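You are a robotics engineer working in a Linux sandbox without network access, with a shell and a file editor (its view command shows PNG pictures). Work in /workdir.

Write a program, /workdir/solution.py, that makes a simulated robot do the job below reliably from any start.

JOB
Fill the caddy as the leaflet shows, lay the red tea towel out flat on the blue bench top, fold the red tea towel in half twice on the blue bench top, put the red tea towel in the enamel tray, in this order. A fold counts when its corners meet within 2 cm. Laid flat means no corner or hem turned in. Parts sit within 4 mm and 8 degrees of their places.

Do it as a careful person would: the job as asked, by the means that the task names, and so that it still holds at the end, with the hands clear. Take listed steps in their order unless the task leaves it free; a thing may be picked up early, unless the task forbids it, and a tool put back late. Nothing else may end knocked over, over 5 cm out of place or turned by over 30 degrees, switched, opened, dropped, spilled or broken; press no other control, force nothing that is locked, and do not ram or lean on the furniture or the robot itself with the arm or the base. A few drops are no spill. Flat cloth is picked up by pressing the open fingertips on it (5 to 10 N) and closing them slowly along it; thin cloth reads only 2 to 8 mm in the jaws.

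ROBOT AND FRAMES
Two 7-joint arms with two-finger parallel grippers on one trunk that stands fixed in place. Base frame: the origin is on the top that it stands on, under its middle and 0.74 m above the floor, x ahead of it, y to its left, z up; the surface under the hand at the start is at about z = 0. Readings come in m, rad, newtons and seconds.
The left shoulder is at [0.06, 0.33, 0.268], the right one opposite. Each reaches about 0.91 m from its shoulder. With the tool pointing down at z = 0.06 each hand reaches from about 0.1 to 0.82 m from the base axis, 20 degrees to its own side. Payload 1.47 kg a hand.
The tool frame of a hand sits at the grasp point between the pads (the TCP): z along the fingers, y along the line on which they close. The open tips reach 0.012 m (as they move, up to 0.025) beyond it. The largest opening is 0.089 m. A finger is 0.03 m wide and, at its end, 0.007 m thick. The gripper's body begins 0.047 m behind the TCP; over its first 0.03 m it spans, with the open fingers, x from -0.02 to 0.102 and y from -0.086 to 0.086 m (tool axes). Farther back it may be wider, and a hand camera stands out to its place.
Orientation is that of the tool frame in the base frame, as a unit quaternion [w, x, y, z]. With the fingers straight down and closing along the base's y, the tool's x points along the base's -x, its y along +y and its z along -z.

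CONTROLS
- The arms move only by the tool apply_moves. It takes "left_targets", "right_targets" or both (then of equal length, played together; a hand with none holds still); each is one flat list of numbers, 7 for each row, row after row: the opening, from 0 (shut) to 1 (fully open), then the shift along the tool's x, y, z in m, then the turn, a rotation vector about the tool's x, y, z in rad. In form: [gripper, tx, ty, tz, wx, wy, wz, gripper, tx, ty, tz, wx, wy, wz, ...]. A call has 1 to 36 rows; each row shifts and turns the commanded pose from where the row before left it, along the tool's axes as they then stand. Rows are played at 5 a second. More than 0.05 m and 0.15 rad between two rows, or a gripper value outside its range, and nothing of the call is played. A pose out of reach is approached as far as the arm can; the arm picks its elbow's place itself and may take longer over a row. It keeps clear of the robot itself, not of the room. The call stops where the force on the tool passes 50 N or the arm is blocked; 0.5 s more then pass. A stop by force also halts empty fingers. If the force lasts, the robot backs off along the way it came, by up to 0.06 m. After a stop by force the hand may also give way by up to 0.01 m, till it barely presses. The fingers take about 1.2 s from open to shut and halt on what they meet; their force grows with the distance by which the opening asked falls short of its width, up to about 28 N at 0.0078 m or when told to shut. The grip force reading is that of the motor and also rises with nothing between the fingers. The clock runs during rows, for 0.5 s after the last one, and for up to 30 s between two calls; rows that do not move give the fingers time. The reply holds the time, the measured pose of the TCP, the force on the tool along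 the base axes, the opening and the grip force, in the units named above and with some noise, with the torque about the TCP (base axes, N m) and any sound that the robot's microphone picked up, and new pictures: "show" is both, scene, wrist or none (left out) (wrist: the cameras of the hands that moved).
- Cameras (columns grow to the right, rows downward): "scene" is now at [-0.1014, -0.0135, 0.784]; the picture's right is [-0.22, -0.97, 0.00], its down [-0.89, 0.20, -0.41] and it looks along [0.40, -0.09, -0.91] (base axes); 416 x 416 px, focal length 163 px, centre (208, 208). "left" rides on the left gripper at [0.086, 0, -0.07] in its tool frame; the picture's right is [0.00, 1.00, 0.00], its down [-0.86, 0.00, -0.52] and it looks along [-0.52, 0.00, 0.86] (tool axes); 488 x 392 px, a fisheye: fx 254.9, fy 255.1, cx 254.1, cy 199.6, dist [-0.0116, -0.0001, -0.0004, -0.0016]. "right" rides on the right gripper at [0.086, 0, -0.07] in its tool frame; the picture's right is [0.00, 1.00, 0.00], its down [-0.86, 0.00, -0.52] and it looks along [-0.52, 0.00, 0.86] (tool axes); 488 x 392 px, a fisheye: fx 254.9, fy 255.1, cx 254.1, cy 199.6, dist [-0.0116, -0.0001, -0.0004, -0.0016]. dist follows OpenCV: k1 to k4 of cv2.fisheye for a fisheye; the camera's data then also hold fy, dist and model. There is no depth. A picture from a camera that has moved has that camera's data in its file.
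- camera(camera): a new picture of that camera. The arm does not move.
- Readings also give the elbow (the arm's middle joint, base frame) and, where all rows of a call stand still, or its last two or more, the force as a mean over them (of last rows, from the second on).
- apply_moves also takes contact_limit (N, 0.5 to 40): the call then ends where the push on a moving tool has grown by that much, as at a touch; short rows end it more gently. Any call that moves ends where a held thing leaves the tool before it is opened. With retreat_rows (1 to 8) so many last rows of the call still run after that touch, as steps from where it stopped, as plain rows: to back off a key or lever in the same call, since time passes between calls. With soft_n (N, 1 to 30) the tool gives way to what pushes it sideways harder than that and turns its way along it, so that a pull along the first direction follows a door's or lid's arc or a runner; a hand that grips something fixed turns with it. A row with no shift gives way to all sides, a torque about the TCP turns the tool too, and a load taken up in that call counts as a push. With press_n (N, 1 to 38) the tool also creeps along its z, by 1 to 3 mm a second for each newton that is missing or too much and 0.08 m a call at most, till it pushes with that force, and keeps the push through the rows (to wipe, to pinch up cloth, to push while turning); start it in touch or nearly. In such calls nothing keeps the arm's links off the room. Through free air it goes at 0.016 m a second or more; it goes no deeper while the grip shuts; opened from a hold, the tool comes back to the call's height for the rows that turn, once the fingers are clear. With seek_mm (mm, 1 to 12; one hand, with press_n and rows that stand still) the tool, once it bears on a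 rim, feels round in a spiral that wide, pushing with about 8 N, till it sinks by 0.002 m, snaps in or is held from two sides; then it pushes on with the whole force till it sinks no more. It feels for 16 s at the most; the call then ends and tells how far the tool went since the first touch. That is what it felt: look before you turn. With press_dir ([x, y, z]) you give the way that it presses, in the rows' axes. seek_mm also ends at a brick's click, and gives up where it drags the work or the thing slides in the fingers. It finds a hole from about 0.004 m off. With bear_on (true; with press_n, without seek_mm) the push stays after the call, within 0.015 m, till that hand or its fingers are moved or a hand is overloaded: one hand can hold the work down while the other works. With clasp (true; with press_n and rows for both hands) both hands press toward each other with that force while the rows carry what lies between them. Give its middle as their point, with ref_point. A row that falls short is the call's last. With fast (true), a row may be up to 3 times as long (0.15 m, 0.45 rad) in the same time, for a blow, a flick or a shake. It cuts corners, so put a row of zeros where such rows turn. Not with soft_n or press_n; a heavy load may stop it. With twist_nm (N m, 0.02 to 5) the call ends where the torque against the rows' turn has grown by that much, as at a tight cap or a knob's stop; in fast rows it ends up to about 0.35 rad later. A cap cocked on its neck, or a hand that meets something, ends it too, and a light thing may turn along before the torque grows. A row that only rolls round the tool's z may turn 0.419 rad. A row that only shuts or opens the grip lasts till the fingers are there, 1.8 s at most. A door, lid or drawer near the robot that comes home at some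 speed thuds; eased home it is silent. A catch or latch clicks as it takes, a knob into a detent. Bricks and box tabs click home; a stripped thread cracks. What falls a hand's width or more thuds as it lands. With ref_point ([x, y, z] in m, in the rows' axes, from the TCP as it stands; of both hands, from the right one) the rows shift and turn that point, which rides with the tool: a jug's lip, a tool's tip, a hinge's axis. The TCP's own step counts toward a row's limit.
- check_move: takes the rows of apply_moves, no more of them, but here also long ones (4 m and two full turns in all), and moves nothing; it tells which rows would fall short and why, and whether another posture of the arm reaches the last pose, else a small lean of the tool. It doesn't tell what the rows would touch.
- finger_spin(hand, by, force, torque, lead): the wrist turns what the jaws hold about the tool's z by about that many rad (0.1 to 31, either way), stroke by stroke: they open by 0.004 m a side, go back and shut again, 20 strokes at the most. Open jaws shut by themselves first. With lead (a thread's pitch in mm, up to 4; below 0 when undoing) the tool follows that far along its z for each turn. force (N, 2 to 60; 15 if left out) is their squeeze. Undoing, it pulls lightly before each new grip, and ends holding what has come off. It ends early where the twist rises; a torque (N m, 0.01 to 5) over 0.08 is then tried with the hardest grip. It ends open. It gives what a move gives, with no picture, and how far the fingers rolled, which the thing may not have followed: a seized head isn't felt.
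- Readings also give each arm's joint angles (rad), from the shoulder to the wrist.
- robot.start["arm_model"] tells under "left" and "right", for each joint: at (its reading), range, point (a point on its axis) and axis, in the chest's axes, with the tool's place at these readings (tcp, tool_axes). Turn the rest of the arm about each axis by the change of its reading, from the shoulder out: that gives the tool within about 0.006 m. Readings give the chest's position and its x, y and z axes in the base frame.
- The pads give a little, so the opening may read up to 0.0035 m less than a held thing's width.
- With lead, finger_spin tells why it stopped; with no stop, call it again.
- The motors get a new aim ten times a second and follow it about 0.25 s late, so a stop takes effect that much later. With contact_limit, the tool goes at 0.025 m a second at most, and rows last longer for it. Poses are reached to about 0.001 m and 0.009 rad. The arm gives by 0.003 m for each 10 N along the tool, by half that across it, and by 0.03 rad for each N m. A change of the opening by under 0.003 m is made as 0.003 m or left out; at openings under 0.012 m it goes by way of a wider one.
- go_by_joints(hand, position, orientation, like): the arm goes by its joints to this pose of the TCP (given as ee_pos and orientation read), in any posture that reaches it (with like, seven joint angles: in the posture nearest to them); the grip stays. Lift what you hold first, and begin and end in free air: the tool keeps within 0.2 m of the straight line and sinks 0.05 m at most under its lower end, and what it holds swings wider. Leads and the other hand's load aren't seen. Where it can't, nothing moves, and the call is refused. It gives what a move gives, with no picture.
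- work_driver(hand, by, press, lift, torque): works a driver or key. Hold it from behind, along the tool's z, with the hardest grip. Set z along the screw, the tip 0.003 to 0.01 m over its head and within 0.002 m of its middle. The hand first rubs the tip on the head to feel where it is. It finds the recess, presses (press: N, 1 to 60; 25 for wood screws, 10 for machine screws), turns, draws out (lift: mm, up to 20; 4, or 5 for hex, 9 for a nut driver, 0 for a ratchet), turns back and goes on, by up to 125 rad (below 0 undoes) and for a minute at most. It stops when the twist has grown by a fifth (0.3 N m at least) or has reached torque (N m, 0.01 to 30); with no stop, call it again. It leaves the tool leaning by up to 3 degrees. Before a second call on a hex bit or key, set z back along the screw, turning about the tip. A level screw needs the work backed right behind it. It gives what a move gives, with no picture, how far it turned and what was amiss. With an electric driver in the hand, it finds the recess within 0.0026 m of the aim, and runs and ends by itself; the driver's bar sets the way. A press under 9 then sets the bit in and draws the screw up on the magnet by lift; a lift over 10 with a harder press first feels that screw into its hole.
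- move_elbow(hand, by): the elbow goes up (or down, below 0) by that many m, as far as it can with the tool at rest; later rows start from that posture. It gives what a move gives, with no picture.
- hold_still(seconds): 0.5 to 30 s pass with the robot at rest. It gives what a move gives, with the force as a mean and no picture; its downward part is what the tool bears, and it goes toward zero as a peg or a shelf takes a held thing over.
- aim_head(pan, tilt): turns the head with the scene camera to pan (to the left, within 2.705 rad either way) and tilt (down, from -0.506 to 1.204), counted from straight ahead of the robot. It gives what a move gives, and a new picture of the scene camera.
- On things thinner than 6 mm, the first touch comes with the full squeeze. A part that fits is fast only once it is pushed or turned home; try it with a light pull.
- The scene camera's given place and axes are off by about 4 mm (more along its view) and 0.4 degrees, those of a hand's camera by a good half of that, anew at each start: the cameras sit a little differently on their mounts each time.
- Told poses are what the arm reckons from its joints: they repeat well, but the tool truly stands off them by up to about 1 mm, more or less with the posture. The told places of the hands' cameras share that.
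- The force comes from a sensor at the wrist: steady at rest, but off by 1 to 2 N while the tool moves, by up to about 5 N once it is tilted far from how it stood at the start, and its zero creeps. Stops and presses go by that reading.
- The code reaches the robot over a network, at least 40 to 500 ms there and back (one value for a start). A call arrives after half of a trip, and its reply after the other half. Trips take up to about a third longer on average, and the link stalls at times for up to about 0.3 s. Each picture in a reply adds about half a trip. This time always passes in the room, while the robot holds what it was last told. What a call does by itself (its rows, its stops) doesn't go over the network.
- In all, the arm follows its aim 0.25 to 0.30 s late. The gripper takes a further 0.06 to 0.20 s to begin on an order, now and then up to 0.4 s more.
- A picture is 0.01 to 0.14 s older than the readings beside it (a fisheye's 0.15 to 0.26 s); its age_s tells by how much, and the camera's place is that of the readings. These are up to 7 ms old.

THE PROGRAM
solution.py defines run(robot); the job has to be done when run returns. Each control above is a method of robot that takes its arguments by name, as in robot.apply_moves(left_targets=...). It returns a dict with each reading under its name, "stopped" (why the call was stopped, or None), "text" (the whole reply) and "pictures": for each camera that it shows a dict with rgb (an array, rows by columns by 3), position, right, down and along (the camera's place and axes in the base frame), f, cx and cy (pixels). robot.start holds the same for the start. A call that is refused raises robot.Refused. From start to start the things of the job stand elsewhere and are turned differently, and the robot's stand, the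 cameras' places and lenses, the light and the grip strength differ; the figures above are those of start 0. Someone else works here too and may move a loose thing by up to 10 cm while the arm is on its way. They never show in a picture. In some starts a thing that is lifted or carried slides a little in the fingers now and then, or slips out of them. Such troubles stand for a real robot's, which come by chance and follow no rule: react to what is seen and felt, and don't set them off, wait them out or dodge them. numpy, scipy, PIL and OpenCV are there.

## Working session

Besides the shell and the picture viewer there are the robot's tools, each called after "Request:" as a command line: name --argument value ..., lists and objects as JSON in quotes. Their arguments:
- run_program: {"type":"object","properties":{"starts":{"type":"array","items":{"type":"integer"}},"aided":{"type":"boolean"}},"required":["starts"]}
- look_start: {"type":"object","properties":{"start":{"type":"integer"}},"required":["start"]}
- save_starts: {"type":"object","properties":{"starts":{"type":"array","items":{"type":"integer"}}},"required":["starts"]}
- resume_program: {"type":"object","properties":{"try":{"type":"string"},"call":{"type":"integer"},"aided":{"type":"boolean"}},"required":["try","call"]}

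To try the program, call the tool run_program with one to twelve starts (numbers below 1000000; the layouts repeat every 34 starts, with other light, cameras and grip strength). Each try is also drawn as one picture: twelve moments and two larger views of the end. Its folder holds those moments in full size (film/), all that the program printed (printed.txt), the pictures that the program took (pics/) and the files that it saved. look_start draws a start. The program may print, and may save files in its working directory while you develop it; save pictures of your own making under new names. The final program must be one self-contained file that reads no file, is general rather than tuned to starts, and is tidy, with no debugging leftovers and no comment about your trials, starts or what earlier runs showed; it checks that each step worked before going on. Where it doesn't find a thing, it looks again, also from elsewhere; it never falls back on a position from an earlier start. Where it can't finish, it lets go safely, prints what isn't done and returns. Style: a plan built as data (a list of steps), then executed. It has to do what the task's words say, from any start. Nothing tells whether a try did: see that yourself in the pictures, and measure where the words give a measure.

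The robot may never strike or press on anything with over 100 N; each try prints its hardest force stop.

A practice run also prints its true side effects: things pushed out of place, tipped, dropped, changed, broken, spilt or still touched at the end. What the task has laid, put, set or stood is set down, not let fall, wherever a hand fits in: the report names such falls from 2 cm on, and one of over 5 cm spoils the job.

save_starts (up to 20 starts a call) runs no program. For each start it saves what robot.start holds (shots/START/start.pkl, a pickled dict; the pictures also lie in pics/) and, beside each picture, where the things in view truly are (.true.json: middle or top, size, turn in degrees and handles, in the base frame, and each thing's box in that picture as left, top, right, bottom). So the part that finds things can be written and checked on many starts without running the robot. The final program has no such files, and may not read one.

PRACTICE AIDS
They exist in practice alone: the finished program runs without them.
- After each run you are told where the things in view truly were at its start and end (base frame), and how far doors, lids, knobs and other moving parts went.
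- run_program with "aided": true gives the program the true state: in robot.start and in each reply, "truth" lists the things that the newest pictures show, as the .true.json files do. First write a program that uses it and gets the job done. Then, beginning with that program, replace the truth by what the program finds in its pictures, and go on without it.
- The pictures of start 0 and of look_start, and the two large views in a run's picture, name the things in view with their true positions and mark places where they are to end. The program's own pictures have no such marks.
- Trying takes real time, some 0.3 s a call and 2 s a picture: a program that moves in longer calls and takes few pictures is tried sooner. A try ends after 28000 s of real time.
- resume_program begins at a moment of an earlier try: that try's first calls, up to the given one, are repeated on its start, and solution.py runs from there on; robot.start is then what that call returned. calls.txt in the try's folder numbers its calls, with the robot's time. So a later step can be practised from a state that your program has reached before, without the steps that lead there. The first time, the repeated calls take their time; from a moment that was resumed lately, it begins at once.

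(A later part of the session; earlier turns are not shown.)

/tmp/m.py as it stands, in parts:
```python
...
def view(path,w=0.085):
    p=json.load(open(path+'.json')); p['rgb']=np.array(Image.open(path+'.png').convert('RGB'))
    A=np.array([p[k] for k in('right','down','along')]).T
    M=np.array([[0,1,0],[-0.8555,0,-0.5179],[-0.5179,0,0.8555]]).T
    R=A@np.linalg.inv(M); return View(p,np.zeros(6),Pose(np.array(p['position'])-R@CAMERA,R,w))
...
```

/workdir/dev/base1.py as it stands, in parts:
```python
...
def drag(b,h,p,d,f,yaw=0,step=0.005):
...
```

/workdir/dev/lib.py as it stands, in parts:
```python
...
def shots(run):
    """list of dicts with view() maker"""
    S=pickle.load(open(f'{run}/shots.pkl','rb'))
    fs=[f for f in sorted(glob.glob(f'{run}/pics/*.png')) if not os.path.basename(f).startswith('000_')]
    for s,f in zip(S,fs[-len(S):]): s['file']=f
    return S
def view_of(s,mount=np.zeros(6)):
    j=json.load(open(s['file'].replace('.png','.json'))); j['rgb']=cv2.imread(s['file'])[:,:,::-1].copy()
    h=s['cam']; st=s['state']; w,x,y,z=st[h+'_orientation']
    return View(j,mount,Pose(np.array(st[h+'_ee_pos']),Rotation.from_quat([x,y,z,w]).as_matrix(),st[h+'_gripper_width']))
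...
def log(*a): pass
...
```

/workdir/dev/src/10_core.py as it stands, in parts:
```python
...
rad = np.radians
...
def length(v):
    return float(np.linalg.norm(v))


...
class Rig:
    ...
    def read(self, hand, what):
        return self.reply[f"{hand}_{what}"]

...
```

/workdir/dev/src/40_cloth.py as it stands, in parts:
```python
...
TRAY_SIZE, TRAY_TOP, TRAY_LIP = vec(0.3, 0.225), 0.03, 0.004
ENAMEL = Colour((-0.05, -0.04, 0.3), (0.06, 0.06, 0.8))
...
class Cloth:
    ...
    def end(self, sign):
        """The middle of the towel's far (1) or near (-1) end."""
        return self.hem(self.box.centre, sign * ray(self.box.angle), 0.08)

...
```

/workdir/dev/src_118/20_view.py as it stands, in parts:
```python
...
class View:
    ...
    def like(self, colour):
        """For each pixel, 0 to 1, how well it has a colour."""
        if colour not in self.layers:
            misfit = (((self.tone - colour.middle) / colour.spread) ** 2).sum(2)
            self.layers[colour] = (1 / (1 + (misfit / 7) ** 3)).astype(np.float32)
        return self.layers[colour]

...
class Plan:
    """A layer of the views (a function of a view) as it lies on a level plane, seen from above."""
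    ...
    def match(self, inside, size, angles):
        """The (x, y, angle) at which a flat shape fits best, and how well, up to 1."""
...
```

```bash
cd /workdir; cat > dev/trays.py <<'E'
exec(open('/workdir/dev/lib.py').read())
from multiprocessing import Pool
cv2.setNumThreads(1)
def whiteness(view): return np.float32(view.picture["rgb"].min(2) > 235)
LAY={'old':lambda v:v.like(ENAMEL),'w7':lambda v:np.maximum(v.like(ENAMEL),0.7*whiteness(v)),
     'w7b':lambda v:np.maximum(v.like(ENAMEL),0.7*np.float32((v.picture['rgb'][...,:2].min(2)>240)))}
def job(s):
    v=view_of(s,s['mount']); t=s['truth']['enamel tray']['centre'][:2]; o=[]
    for L in LAY.values():
        plan = Plan([v], L, ((0.1, 0.7), (-0.3, 0.4)), TRAY_TOP - 0.003)
        pose, score = plan.match(lambda local: (np.abs(local) < TRAY_SIZE / 2 + TRAY_LIP).all(-1), TRAY_SIZE, rad(np.arange(-4, 5)))
        o+=[round(float(score),2),round(1000*length(pose[:2]-t),1),round(float(np.degrees(pose[2])))]
    return s['file'][5:],o
S=[]
for r in sorted(glob.glob('runs/11[467]_start*')+glob.glob('runs/104_start*')+glob.glob('runs/124_start*')):
    L=open(r+'/log.txt').read().split('\n'); sh=shots(r)
    S+=[sh[int(L[i-1].split()[2])] for i,l in enumerate(L) if l.startswith('TRAY score') and ' pic ' in L[i-1]]
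S=[s for s in S if 'enamel tray' in s['truth']]
with Pool(os.cpu_count()) as p: R=p.map(job,S,4)
A=np.array([r[1] for r in R]); print(len(R)); print(np.percentile(np.abs(A),(0,5,50,95,100),axis=0))
for r in sorted(R,key=lambda r:min(r[1][::3])-max(r[1][1::3])/20)[:14]: print(r)
E
time python dev/trays.py; grep -E "TOWEL fold|BELOW|SEEN|GRIP|SHORT|TOWEL turn" runs/124_start2003/log.txt | cut -c1-190 | tail -32
```

```text
221
[[0.21 1.4  0.   0.36 1.4  0.   0.39 1.4  0.  ]
 [0.53 1.4  0.   0.61 1.4  0.   0.62 1.4  0.  ]
 [0.78 1.4  1.   0.78 1.4  1.   0.78 1.4  1.  ]
 [0.85 5.1  1.   0.85 3.2  1.   0.85 3.2  1.  ]
 [0.88 7.1  1.   0.88 7.1  1.   0.88 7.1  1.  ]]
('124_start17/pics/135_right.png', [0.26, 5.1, 0, 0.56, 1.4, 1, 0.59, 1.4, 1])
('124_start17/pics/128_right.png', [0.21, 3.2, 0, 0.56, 1.4, 1, 0.6, 1.4, 0])
('124_start17/pics/141_right.png', [0.22, 3.2, 0, 0.55, 1.4, 1, 0.57, 1.4, 1])
('117_start466/pics/288_right.png', [0.31, 4.2, -1, 0.6, 1.4, 1, 0.61, 1.4, 1])
('117_start466/pics/119_right.png', [0.34, 4.2, -1, 0.57, 1.4, 1, 0.58, 1.4, 1])
('117_start466/pics/290_right.png', [0.37, 4.2, 0, 0.6, 1.4, -1, 0.61, 1.4, -1])
('124_start212/pics/172_right.png', [0.35, 3.2, -1, 0.36, 3.2, -1, 0.39, 3.2, -1])
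('124_start212/pics/322_right.png', [0.41, 3.2, -1, 0.43, 3.2, -1, 0.44, 3.2, -1])
('104_start329/pics/279_right.png', [0.68, 7.1, -1, 0.62, 5.1, -1, 0.66, 5.1, -1])
('117_start466/pics/116_right.png', [0.43, 3.2, -1, 0.61, 1.4, -1, 0.62, 1.4, 0])
('114_start419/pics/362_right.png', [0.48, 3.2, 0, 0.66, 1.4, -1, 0.7, 1.4, 0])
('114_start419/pics/360_right.png', [0.52, 3.2, 0, 0.52, 3.2, 0, 0.52, 3.2, 0])
('104_start1026/pics/125_right.png', [0.72, 7.1, 1, 0.74, 7.1, 1, 0.75, 7.1, 1])
('104_start1026/pics/277_right.png', [0.74, 7.1, 1, 0.75, 7.1, 1, 0.76, 7.1, 1])
  SEEN True [ 0.4114 -0.2121] -1.0 [0.3182 0.4668] [[569, 15], [262, 15], [260, -437], [567, -432]]
SHORT [45. 46.]
TOWEL fold the towel in half  [[616, 18, -1], [304, 15, 1], [302, -442, 1], [618, -437, 0]] open 1.0 top 0.003 gaps 01 312 32 316 | 03 455 12 457 02 556 13 550
  SEEN True [ 0.457  -0.2145] 0.0 [0.32  0.463] [[614, 14], [306, 13], [306, -439], [615, -434]]
SHORT [-1. -1.]
GRIP [0.0032, 0.0021]
TOWEL fold the towel in half scooped [[604, 3, 39], [311, 17, 1], [307, -441, 1], [605, -431, 33]] open 0.97 top 0.039 gaps 01 295 32 299 | 03 434 12 458 02 535 13 536
GRIP [0.0029, 0.0021]
BELOW [0.306 0.014] [0.309 0.01 ]
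TOWEL fold the towel in half  [[396, -1, 122], [313, 15, 1], [308, -441, 1], [397, -446, 114]] open 0.53 top 0.122 gaps 01 147 32 143 | 03 445 12 456 02 464 13 482
BELOW [ 0.306 -0.443] [ 0.311 -0.44 ]
TOWEL fold the towel in half  [[396, -1, 122], [313, 15, 1], [308, -441, 1], [397, -446, 114]] open 0.53 top 0.122 gaps 01 147 32 143 | 03 445 12 456 02 464 13 482
GRIP [0.0029, 0.0021]
TOWEL fold the towel in half landed [[333, -1, 43], [313, 15, 1], [307, -441, 1], [334, -446, 36]] open 0.5 top 0.043 gaps 01 49 32 44 | 03 445 12 456 02 442 13 462
TOWEL fold the towel in half  [[302, 9, 5], [313, 15, 1], [307, -441, 1], [308, -442, 2]] open 0.52 top 0.017 gaps 01 13 32 1 | 03 451 12 456 02 450 13 457
  SEEN True [ 0.3825 -0.2215] 0.0 [0.161 0.469] [[454, 11], [304, 8], [312, -437], [460, -453]]
TOWEL turn the folded towel to the bench's edge  [[165, -220, 3], [160, -207, 1], [616, -219, -5], [617, -218, -2]] open 0.51 top 0.017 gaps 01 14 32 3 | 03 452 12 456 02 451 13 457
  SEEN True [ 0.3958 -0.1421] -1.0 [0.4621 0.1614] [[626, -71], [167, -66], [170, -217], [612, -214]]
GRIP [0.0029]
GRIP [0.0029]
GRIP [0.0029]
BELOW [ 0.3124 -0.2345] [ 0.321 -0.235]
TOWEL fold the towel in half again  [[317, -233, 3], [312, -221, 1], [429, -193, 120], [425, -190, 120]] open 0.3 top 0.132 gaps 01 13 32 5 | 03 164 12 169 02 166 13 167
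GRIP [0.0029]
TOWEL fold the towel in half again  [[306, -238, 1], [301, -227, 1], [319, -244, 12], [314, -241, 11]] open 0.27 top 0.025 gaps 01 12 32 5 | 03 13 12 27 02 18 13 21
  SEEN True [ 0.4164 -0.162 ] 0.0 [0.2372 0.174 ] [[529, -79], [297, -96], [312, -243], [530, -247]]
TOWEL turn the towel's hems to the bench's edge  [[623, -116, -16], [622, -130, -23], [615, -110, 2], [621, -113, -1]] open 0.27 top 0.025 gaps 01 15 32 7 | 03 15 12 32 02 20 13 27
  SEEN True [ 0.5149 -0.1919] 2.5 [0.2339 0.1692] [[616, -108], [402, -115], [409, -275], [634, -263]]
GRIP [0.0044]
GRIP [0.0044]
GRIP [0.0044]
  SEEN True [0.4091 0.147 ] -3.5 [0.2415 0.174 ] [[530, 212], [302, 240], [292, 74], [524, 61]]
real	0m36.462s
user	1m7.879s
sys	0m2.736s
```

```bash
cd /workdir; cat > dev/gaps.py <<'E'
import sys,re,glob,ast,numpy as np
np.set_printoptions(linewidth=220,suppress=True)
rows=[]
for run in sys.argv[1:]:
  for d in sorted(glob.glob('/workdir/runs/%s_start*'%run)):
    try: L=open(d+'/log.txt').read()
    except: continue
    def al(tag,sub=''): return [np.array(ast.literal_eval(m)) for m in re.findall(r'TOWEL %s %s (\[\[.*?\]\]) open'%(tag,sub),L)]
    f1=al('fold the towel in half'); f2=al('fold the towel in half again'); e=al('put the towel in the tray'); ld=al('fold the towel in half','landed'); sc=al('fold the towel in half','scooped')
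    if not(f1 and len(f2)>1 and e): continue
    g=re.findall(r'GRIP \[(\S+), (\S+)\]',L)[0]
    B=[np.array([float(x) for x in m.split()])*1000 for m in re.findall(r'BELOW \[.*?\] \[(.*?)\]',L)]
    a=f1[-1]; b=f2[-1]; p=f2[-2]; c=e[-1]; l=ld[-1]
    gap=lambda c:max(np.linalg.norm(x-y) for x in c for y in c)
    s=lambda v:'%3d,%3d'%tuple(np.round(v[:2]))
    rows.append((gap(c),'%-9s L%-2d g%s/%s | land L %s z%d R %s z%d | f1 L %s R %s | see %s moved %s | 3-0 %s 2-1 %s | f2 %d end %d'%(d[14:].replace('_start',':'),int(d.split('start')[1])%34,g[0][4:],g[1][4:],s(l[0]-l[1]),l[0][2],s(l[3]-l[2]),l[3][2],s(a[0]-a[1]),s(a[3]-a[2]),s(B[-1]-(p[0]+p[1])[:2]/2),s((b[0]+b[1]-p[0]-p[1])/2),s(b[3]-b[0]),s(b[2]-b[1]),gap(b),gap(c))))
G=np.array([r[0] for r in rows]); print(len(G),np.percentile(G,(10,50,75,90,95,100)).round(),(G>=20).sum())
rows.sort(key=lambda r:-r[0])
for r in rows[:14]+rows[len(rows)//2:len(rows)//2+5]: print(r[1])
E
python dev/gaps.py 104 105 106 107 108 109 110 111 112 113 114 116 117 124
```

```text
76 [ 6. 10. 13. 15. 18. 28.] 3
124:2003  L31 g32/21 | land L  20,-16 z43 R  27, -5 z36 | f1 L -11, -6 R   1, -1 | see   6, -8 moved -11, -6 | 3-0   8, -3 2-1  18,-17 | f2 27 end 28
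112:401   L27 g36/2 | land L  43, -2 z25 R  23, -8 z37 | f1 L -14, -4 R  -6, -2 | see   0, -8 moved -13,-12 | 3-0   4,  7 2-1  15,-12 | f2 22 end 24
112:404   L30 g21/21 | land L  24,-14 z46 R  24, -5 z39 | f1 L -15, -7 R  -2, -4 | see   4, -4 moved -12, -6 | 3-0  -2,  0 2-1  15,-17 | f2 23 end 23
113:419   L11 g2/2 | land L  28,  1 z34 R  25, -4 z36 | f1 L   4,  3 R  -1,  0 | see   0,  9 moved  -8, -7 | 3-0  -2, 14 2-1  -1, 17 | f2 18 end 19
104:1035  L15 g2/2 | land L  29, -1 z41 R  23,  6 z42 | f1 L   5,  6 R  -2,  5 | see  -2,  4 moved  -8, -5 | 3-0  -6,  4 2-1  -8, 10 | f2 16 end 17
113:426   L18 g2/2 | land L  25, -3 z39 R  24, -5 z41 | f1 L  -1,  1 R  -3, -1 | see   2,  6 moved  -9,-11 | 3-0  -1, 15 2-1   4, 15 | f2 17 end 16
113:431   L23 g2/2 | land L  27, -3 z38 R  24, -1 z40 | f1 L   3,  0 R  -2,  2 | see   1, -2 moved  -2, -1 | 3-0 -13, -6 2-1  -9, -3 | f2 14 end 16
104:314   L8  g2/2 | land L  28, -3 z39 R  18,  7 z44 | f1 L   5,  4 R  -7,  5 | see  -1,  3 moved -10, -6 | 3-0  -4,  8 2-1  -4, 17 | f2 18 end 15
117:475   L33 g19/19 | land L  26, -4 z36 R  27, -9 z34 | f1 L   2, -2 R   1, -1 | see   4,  2 moved  -4, -2 | 3-0   1, -3 2-1  10, -6 | f2 12 end 15
112:402   L28 g2/2 | land L  29, -1 z37 R  21,  0 z38 | f1 L   6,  2 R  -5,  3 | see   5, -1 moved  -4, -2 | 3-0   3, -9 2-1   3, -2 | f2 10 end 14
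112:408   L0  g2/2 | land L  29, -4 z35 R  26, -1 z33 | f1 L   7,  0 R   2,  3 | see   6, -2 moved  -2, -1 | 3-0   2, -7 2-1   5, -6 | f2 14 end 14
112:403   L29 g2/2 | land L  27, -2 z40 R  24, -8 z39 | f1 L   3,  2 R   2, -2 | see   2,  4 moved -14,-10 | 3-0   5,  6 2-1  11,  5 | f2 13 end 14
104:1040  L20 g21/21 | land L  23, -4 z38 R  24,-11 z39 | f1 L  -2, -1 R   1, -3 | see   2,  1 moved -12, -8 | 3-0   1, 14 2-1   9,  8 | f2 14 end 14
117:465   L23 g21/21 | land L  29, -3 z39 R  21,  0 z41 | f1 L   6,  2 R  -6,  2 | see   2,  4 moved   0,  0 | 3-0 -10, -3 2-1  -7,  7 | f2 13 end 14
124:212   L8  g2/2 | land L  27, -5 z35 R  20, -6 z38 | f1 L   0, -3 R  -1,  0 | see   4,  2 moved -10, -9 | 3-0   3,  2 2-1  10,  2 | f2 11 end 10
116:462   L20 g2/2 | land L  28, -1 z39 R  25, -3 z39 | f1 L   5,  2 R  -2,  0 | see   2, -2 moved  -8, -6 | 3-0   2, -3 2-1   6,  1 | f2 9 end 9
117:471   L29 g22/22 | land L  27, -7 z39 R  25, -4 z34 | f1 L   4, -1 R   2,  0 | see   4, -1 moved  -1,  0 | 3-0  -4, -5 2-1   0, -4 | f2 9 end 9
124:14    L14 g19/19 | land L  27, -6 z40 R  30, -5 z33 | f1 L   3, -1 R   6, -1 | see   2,  2 moved  -8, -6 | 3-0   0,  8 2-1   5,  2 | f2 10 end 9
124:10    L10 g19/19 | land L  28,  0 z37 R  23,  1 z37 | f1 L   5,  3 R  -2,  2 | see   0,  2 moved   0,  0 | 3-0  -5, -2 2-1   0,  0 | f2 9 end 9
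```

```bash
cd /workdir; cat > dev/f1.py <<'E'
import sys,re,glob,ast,numpy as np
np.set_printoptions(linewidth=220,suppress=True,precision=2)
rows={0:[],1:[]}
for run in sys.argv[1:]:
  for d in sorted(glob.glob('/workdir/runs/%s_start*'%run)):
    try: L=open(d+'/log.txt').read()
    except: continue
    T=[(m[0],np.array(ast.literal_eval(m[1]),float)) for m in re.findall(r'TOWEL fold the towel in half (scooped|landed|) (\[\[.*?\]\]) open',L)]
    tags=[t[0] for t in T]
    if tags.count('landed')!=1 or tags.count('scooped')!=1: continue
    i=tags.index('scooped'); pre,sc,mid,ld,end=T[i-1][1],T[i][1],T[i+1][1],T[tags.index('landed')][1],T[-1][1]
    B=[[np.array([float(x) for x in p.split()])*1000 for p in m] for m in re.findall(r'BELOW \[(.*?)\] \[(.*?)\]',L)]
    g=[float(x)*1000 for x in re.findall(r'GRIP \[(\S+), (\S+)\]',L)[1]]
    for h,(up,lo) in enumerate(((0,1),(3,2))):
        exp,seen=B[h]; dr=seen-exp; ex=np.clip(dr[0]-7,0,7); aim=(seen if np.linalg.norm(dr)>12 else exp)+[2*ex,0]
        rows[h].append((d[14:].replace('_start',':'),g[h],*(mid[lo]-pre[lo])[:2],*(exp-pre[lo][:2]),*(seen-mid[lo][:2]),*(end[up][:2]-aim),*(end[lo]-mid[lo])[:2],*(end[up]-end[lo])[:2],sc[up][2],*(sc[up]-pre[up])[:2]))
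for h in (0,1):
    A=np.array([r[1:] for r in rows[h]]); print('hand',h,len(A),' grip drag(2) experr(2) seenerr(2) up-aim(2) late(2) gap(2) scz scxy'); print(' mean',A.mean(0)); print(' sd  ',A.std(0))
    print(' corr up-aim x',np.corrcoef(A.T)[7]); print(' corr up-aim y',np.corrcoef(A.T)[8])
    for r in sorted(rows[h],key=lambda r:-np.hypot(r[12]-A[:,11].mean(),r[13]))[:7]: print('  ',r[0],np.array(r[1:]).round(1))
    for r in sorted(rows[h],key=lambda r:-r[2])[:5]: print('  d',r[0],np.array(r[1:]).round(1))
E
python dev/f1.py 104 105 106 107 108 109 110 111 112 113 114 116 117 124
```

```text
hand 0 76  grip drag(2) experr(2) seenerr(2) up-aim(2) late(2) gap(2) scz scxy
 mean [  2.23   2.09  -1.7    1.07  -1.03   0.91  -2.11   2.37  -0.75   0.3   -0.55   1.72   0.5   32.41 -14.01  -6.76]
 sd   [1.28 1.86 1.45 1.5  1.35 2.25 2.07 5.76 2.73 1.79 0.83 4.41 2.41 2.93 2.19 2.45]
 corr up-aim x [-0.1  -0.65 -0.67  0.36 -0.24  0.01  0.05  1.    0.37  0.3   0.35  0.81  0.47  0.09  0.37  0.28]
 corr up-aim y [-0.24 -0.31  0.04  0.2  -0.42 -0.12 -0.04  0.37  1.    0.03  0.38  0.46  0.69  0.16  0.17  0.42]
   112:404 [  2.1   8.    3.   -3.1  -0.2   1.   -5.  -22.2  -2.    4.    0.  -15.   -7.   40.  -16.  -10. ]
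   112:401 [  3.2  11.    6.   -1.    1.    1.   -1.  -36.   -7.   -9.   -4.  -14.   -4.   20.  -22.   -9. ]
   124:2003 [  2.9   9.    0.    2.   -1.   -4.   -5.   -4.   -5.    0.    0.  -11.   -6.   39.  -12.  -15. ]
   116:454 [  2.1   2.   -3.    3.2   0.1   0.   -1.    5.8   1.9   0.    0.    7.    5.   30.  -15.   -5. ]
   117:472 [  2.   1.  -3.  -1.  -1.   0.  -1.  -1.   0.   2.   0.  -5.   2.  35. -16.  -7.]
   116:455 [  2.   1.  -1.   1.  -1.  -1.  -3.   8.   3.   0.   0.   8.   3.  30. -10.  -6.]
   104:1035 [  2.    1.   -2.    1.7   0.8   2.   -3.    4.3   3.2   0.    0.    5.    6.   35.  -13.   -8. ]
  d 112:401 [  3.2  11.    6.   -1.    1.    1.   -1.  -36.   -7.   -9.   -4.  -14.   -4.   20.  -22.   -9. ]
  d 124:2003 [  2.9   9.    0.    2.   -1.   -4.   -5.   -4.   -5.    0.    0.  -11.   -6.   39.  -12.  -15. ]
  d 112:404 [  2.1   8.    3.   -3.1  -0.2   1.   -5.  -22.2  -2.    4.    0.  -15.   -7.   40.  -16.  -10. ]
  d 113:415 [  1.9   5.   -1.    3.8  -2.2   1.   -1.    2.2   1.2   0.    0.    1.    0.   33.  -10.   -5. ]
  d 112:405 [  2.    4.   -3.    4.9  -1.2   1.   -1.    6.1  -0.8   0.    0.    7.    1.   28.  -13.   -5. ]
hand 1 76  grip drag(2) experr(2) seenerr(2) up-aim(2) late(2) gap(2) scz scxy
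 mean [  2.     2.11  -1.12  -1.96  -1.76   0.22   0.88   1.82   1.16  -1.79  -0.33  -0.16   0.84  33.61 -15.63   6.58]
 sd   [0.09 2.39 1.29 3.32 2.4  2.26 1.86 2.61 1.99 2.86 1.37 2.86 1.96 1.55 1.81 1.7 ]
 corr up-aim x [ 0.04  0.24 -0.27  0.47  0.32  0.43  0.44  1.   -0.43  0.61  0.22  0.42 -0.02 -0.53  0.27 -0.18]
 corr up-aim y [-0.06 -0.18  0.48 -0.25 -0.26 -0.25 -0.15 -0.43  1.   -0.12  0.22 -0.37  0.24  0.21 -0.31  0.38]
   104:314 [  2.   4.  -1.  -5.   1.   1.   1.  -4.   3.   0.   0.  -7.   5.  37. -16.  11.]
   114:419 [  2.  -1.  -1.  -3.  -3.  -2.   0.  -3.   4. -11.   0.   6.   2.  33. -16.   4.]
   112:407 [  2.1   0.    0.   -2.    0.    0.    3.    6.    2.   -2.    1.    6.    1.   29.  -19.    7. ]
   124:14 [  1.9   4.   -2.    1.9  -0.8   2.    3.    6.1  -1.2  -2.    1.    6.   -1.   31.  -13.    6. ]
   112:401 [  2.   3.   5.  -1.   1.   0.   2.  -3.   8.  -1.   6.  -6.  -2.  33. -17.   5.]
   117:465 [  2.1   4.   -2.   -3.9  -3.2  -1.    2.    0.9   4.2  -1.    1.   -6.    2.   34.  -15.    9. ]
   116:461 [  2.2   1.   -1.   -6.9  -4.3  -4.    3.    0.9   3.3  -1.    0.   -6.    0.   36.  -16.    9. ]
  d 112:402 [  2.   6.  -1.  -2.  -1.   2.   1.  -4.   3.  -1.   0.  -5.   3.  34. -15.   7.]
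  d 112:408 [  2.    6.   -2.    1.8   1.3   2.    2.    4.2  -0.3  -2.    0.    2.    3.   30.  -13.    3. ]
  d 124:10 [  1.9   6.   -2.   -0.1   0.1   1.    0.    3.9  -0.1   0.    0.   -2.    2.   33.  -13.    8. ]
  d 124:2003 [  2.1   6.    1.    4.   -1.    3.    1.    2.    1.   -1.    0.    1.   -1.   33.  -13.    6. ]
  d 112:405 [  2.    5.   -2.    4.2  -1.2   3.    3.    0.8   2.2   0.    0.    0.    3.   33.  -12.    6. ]
```

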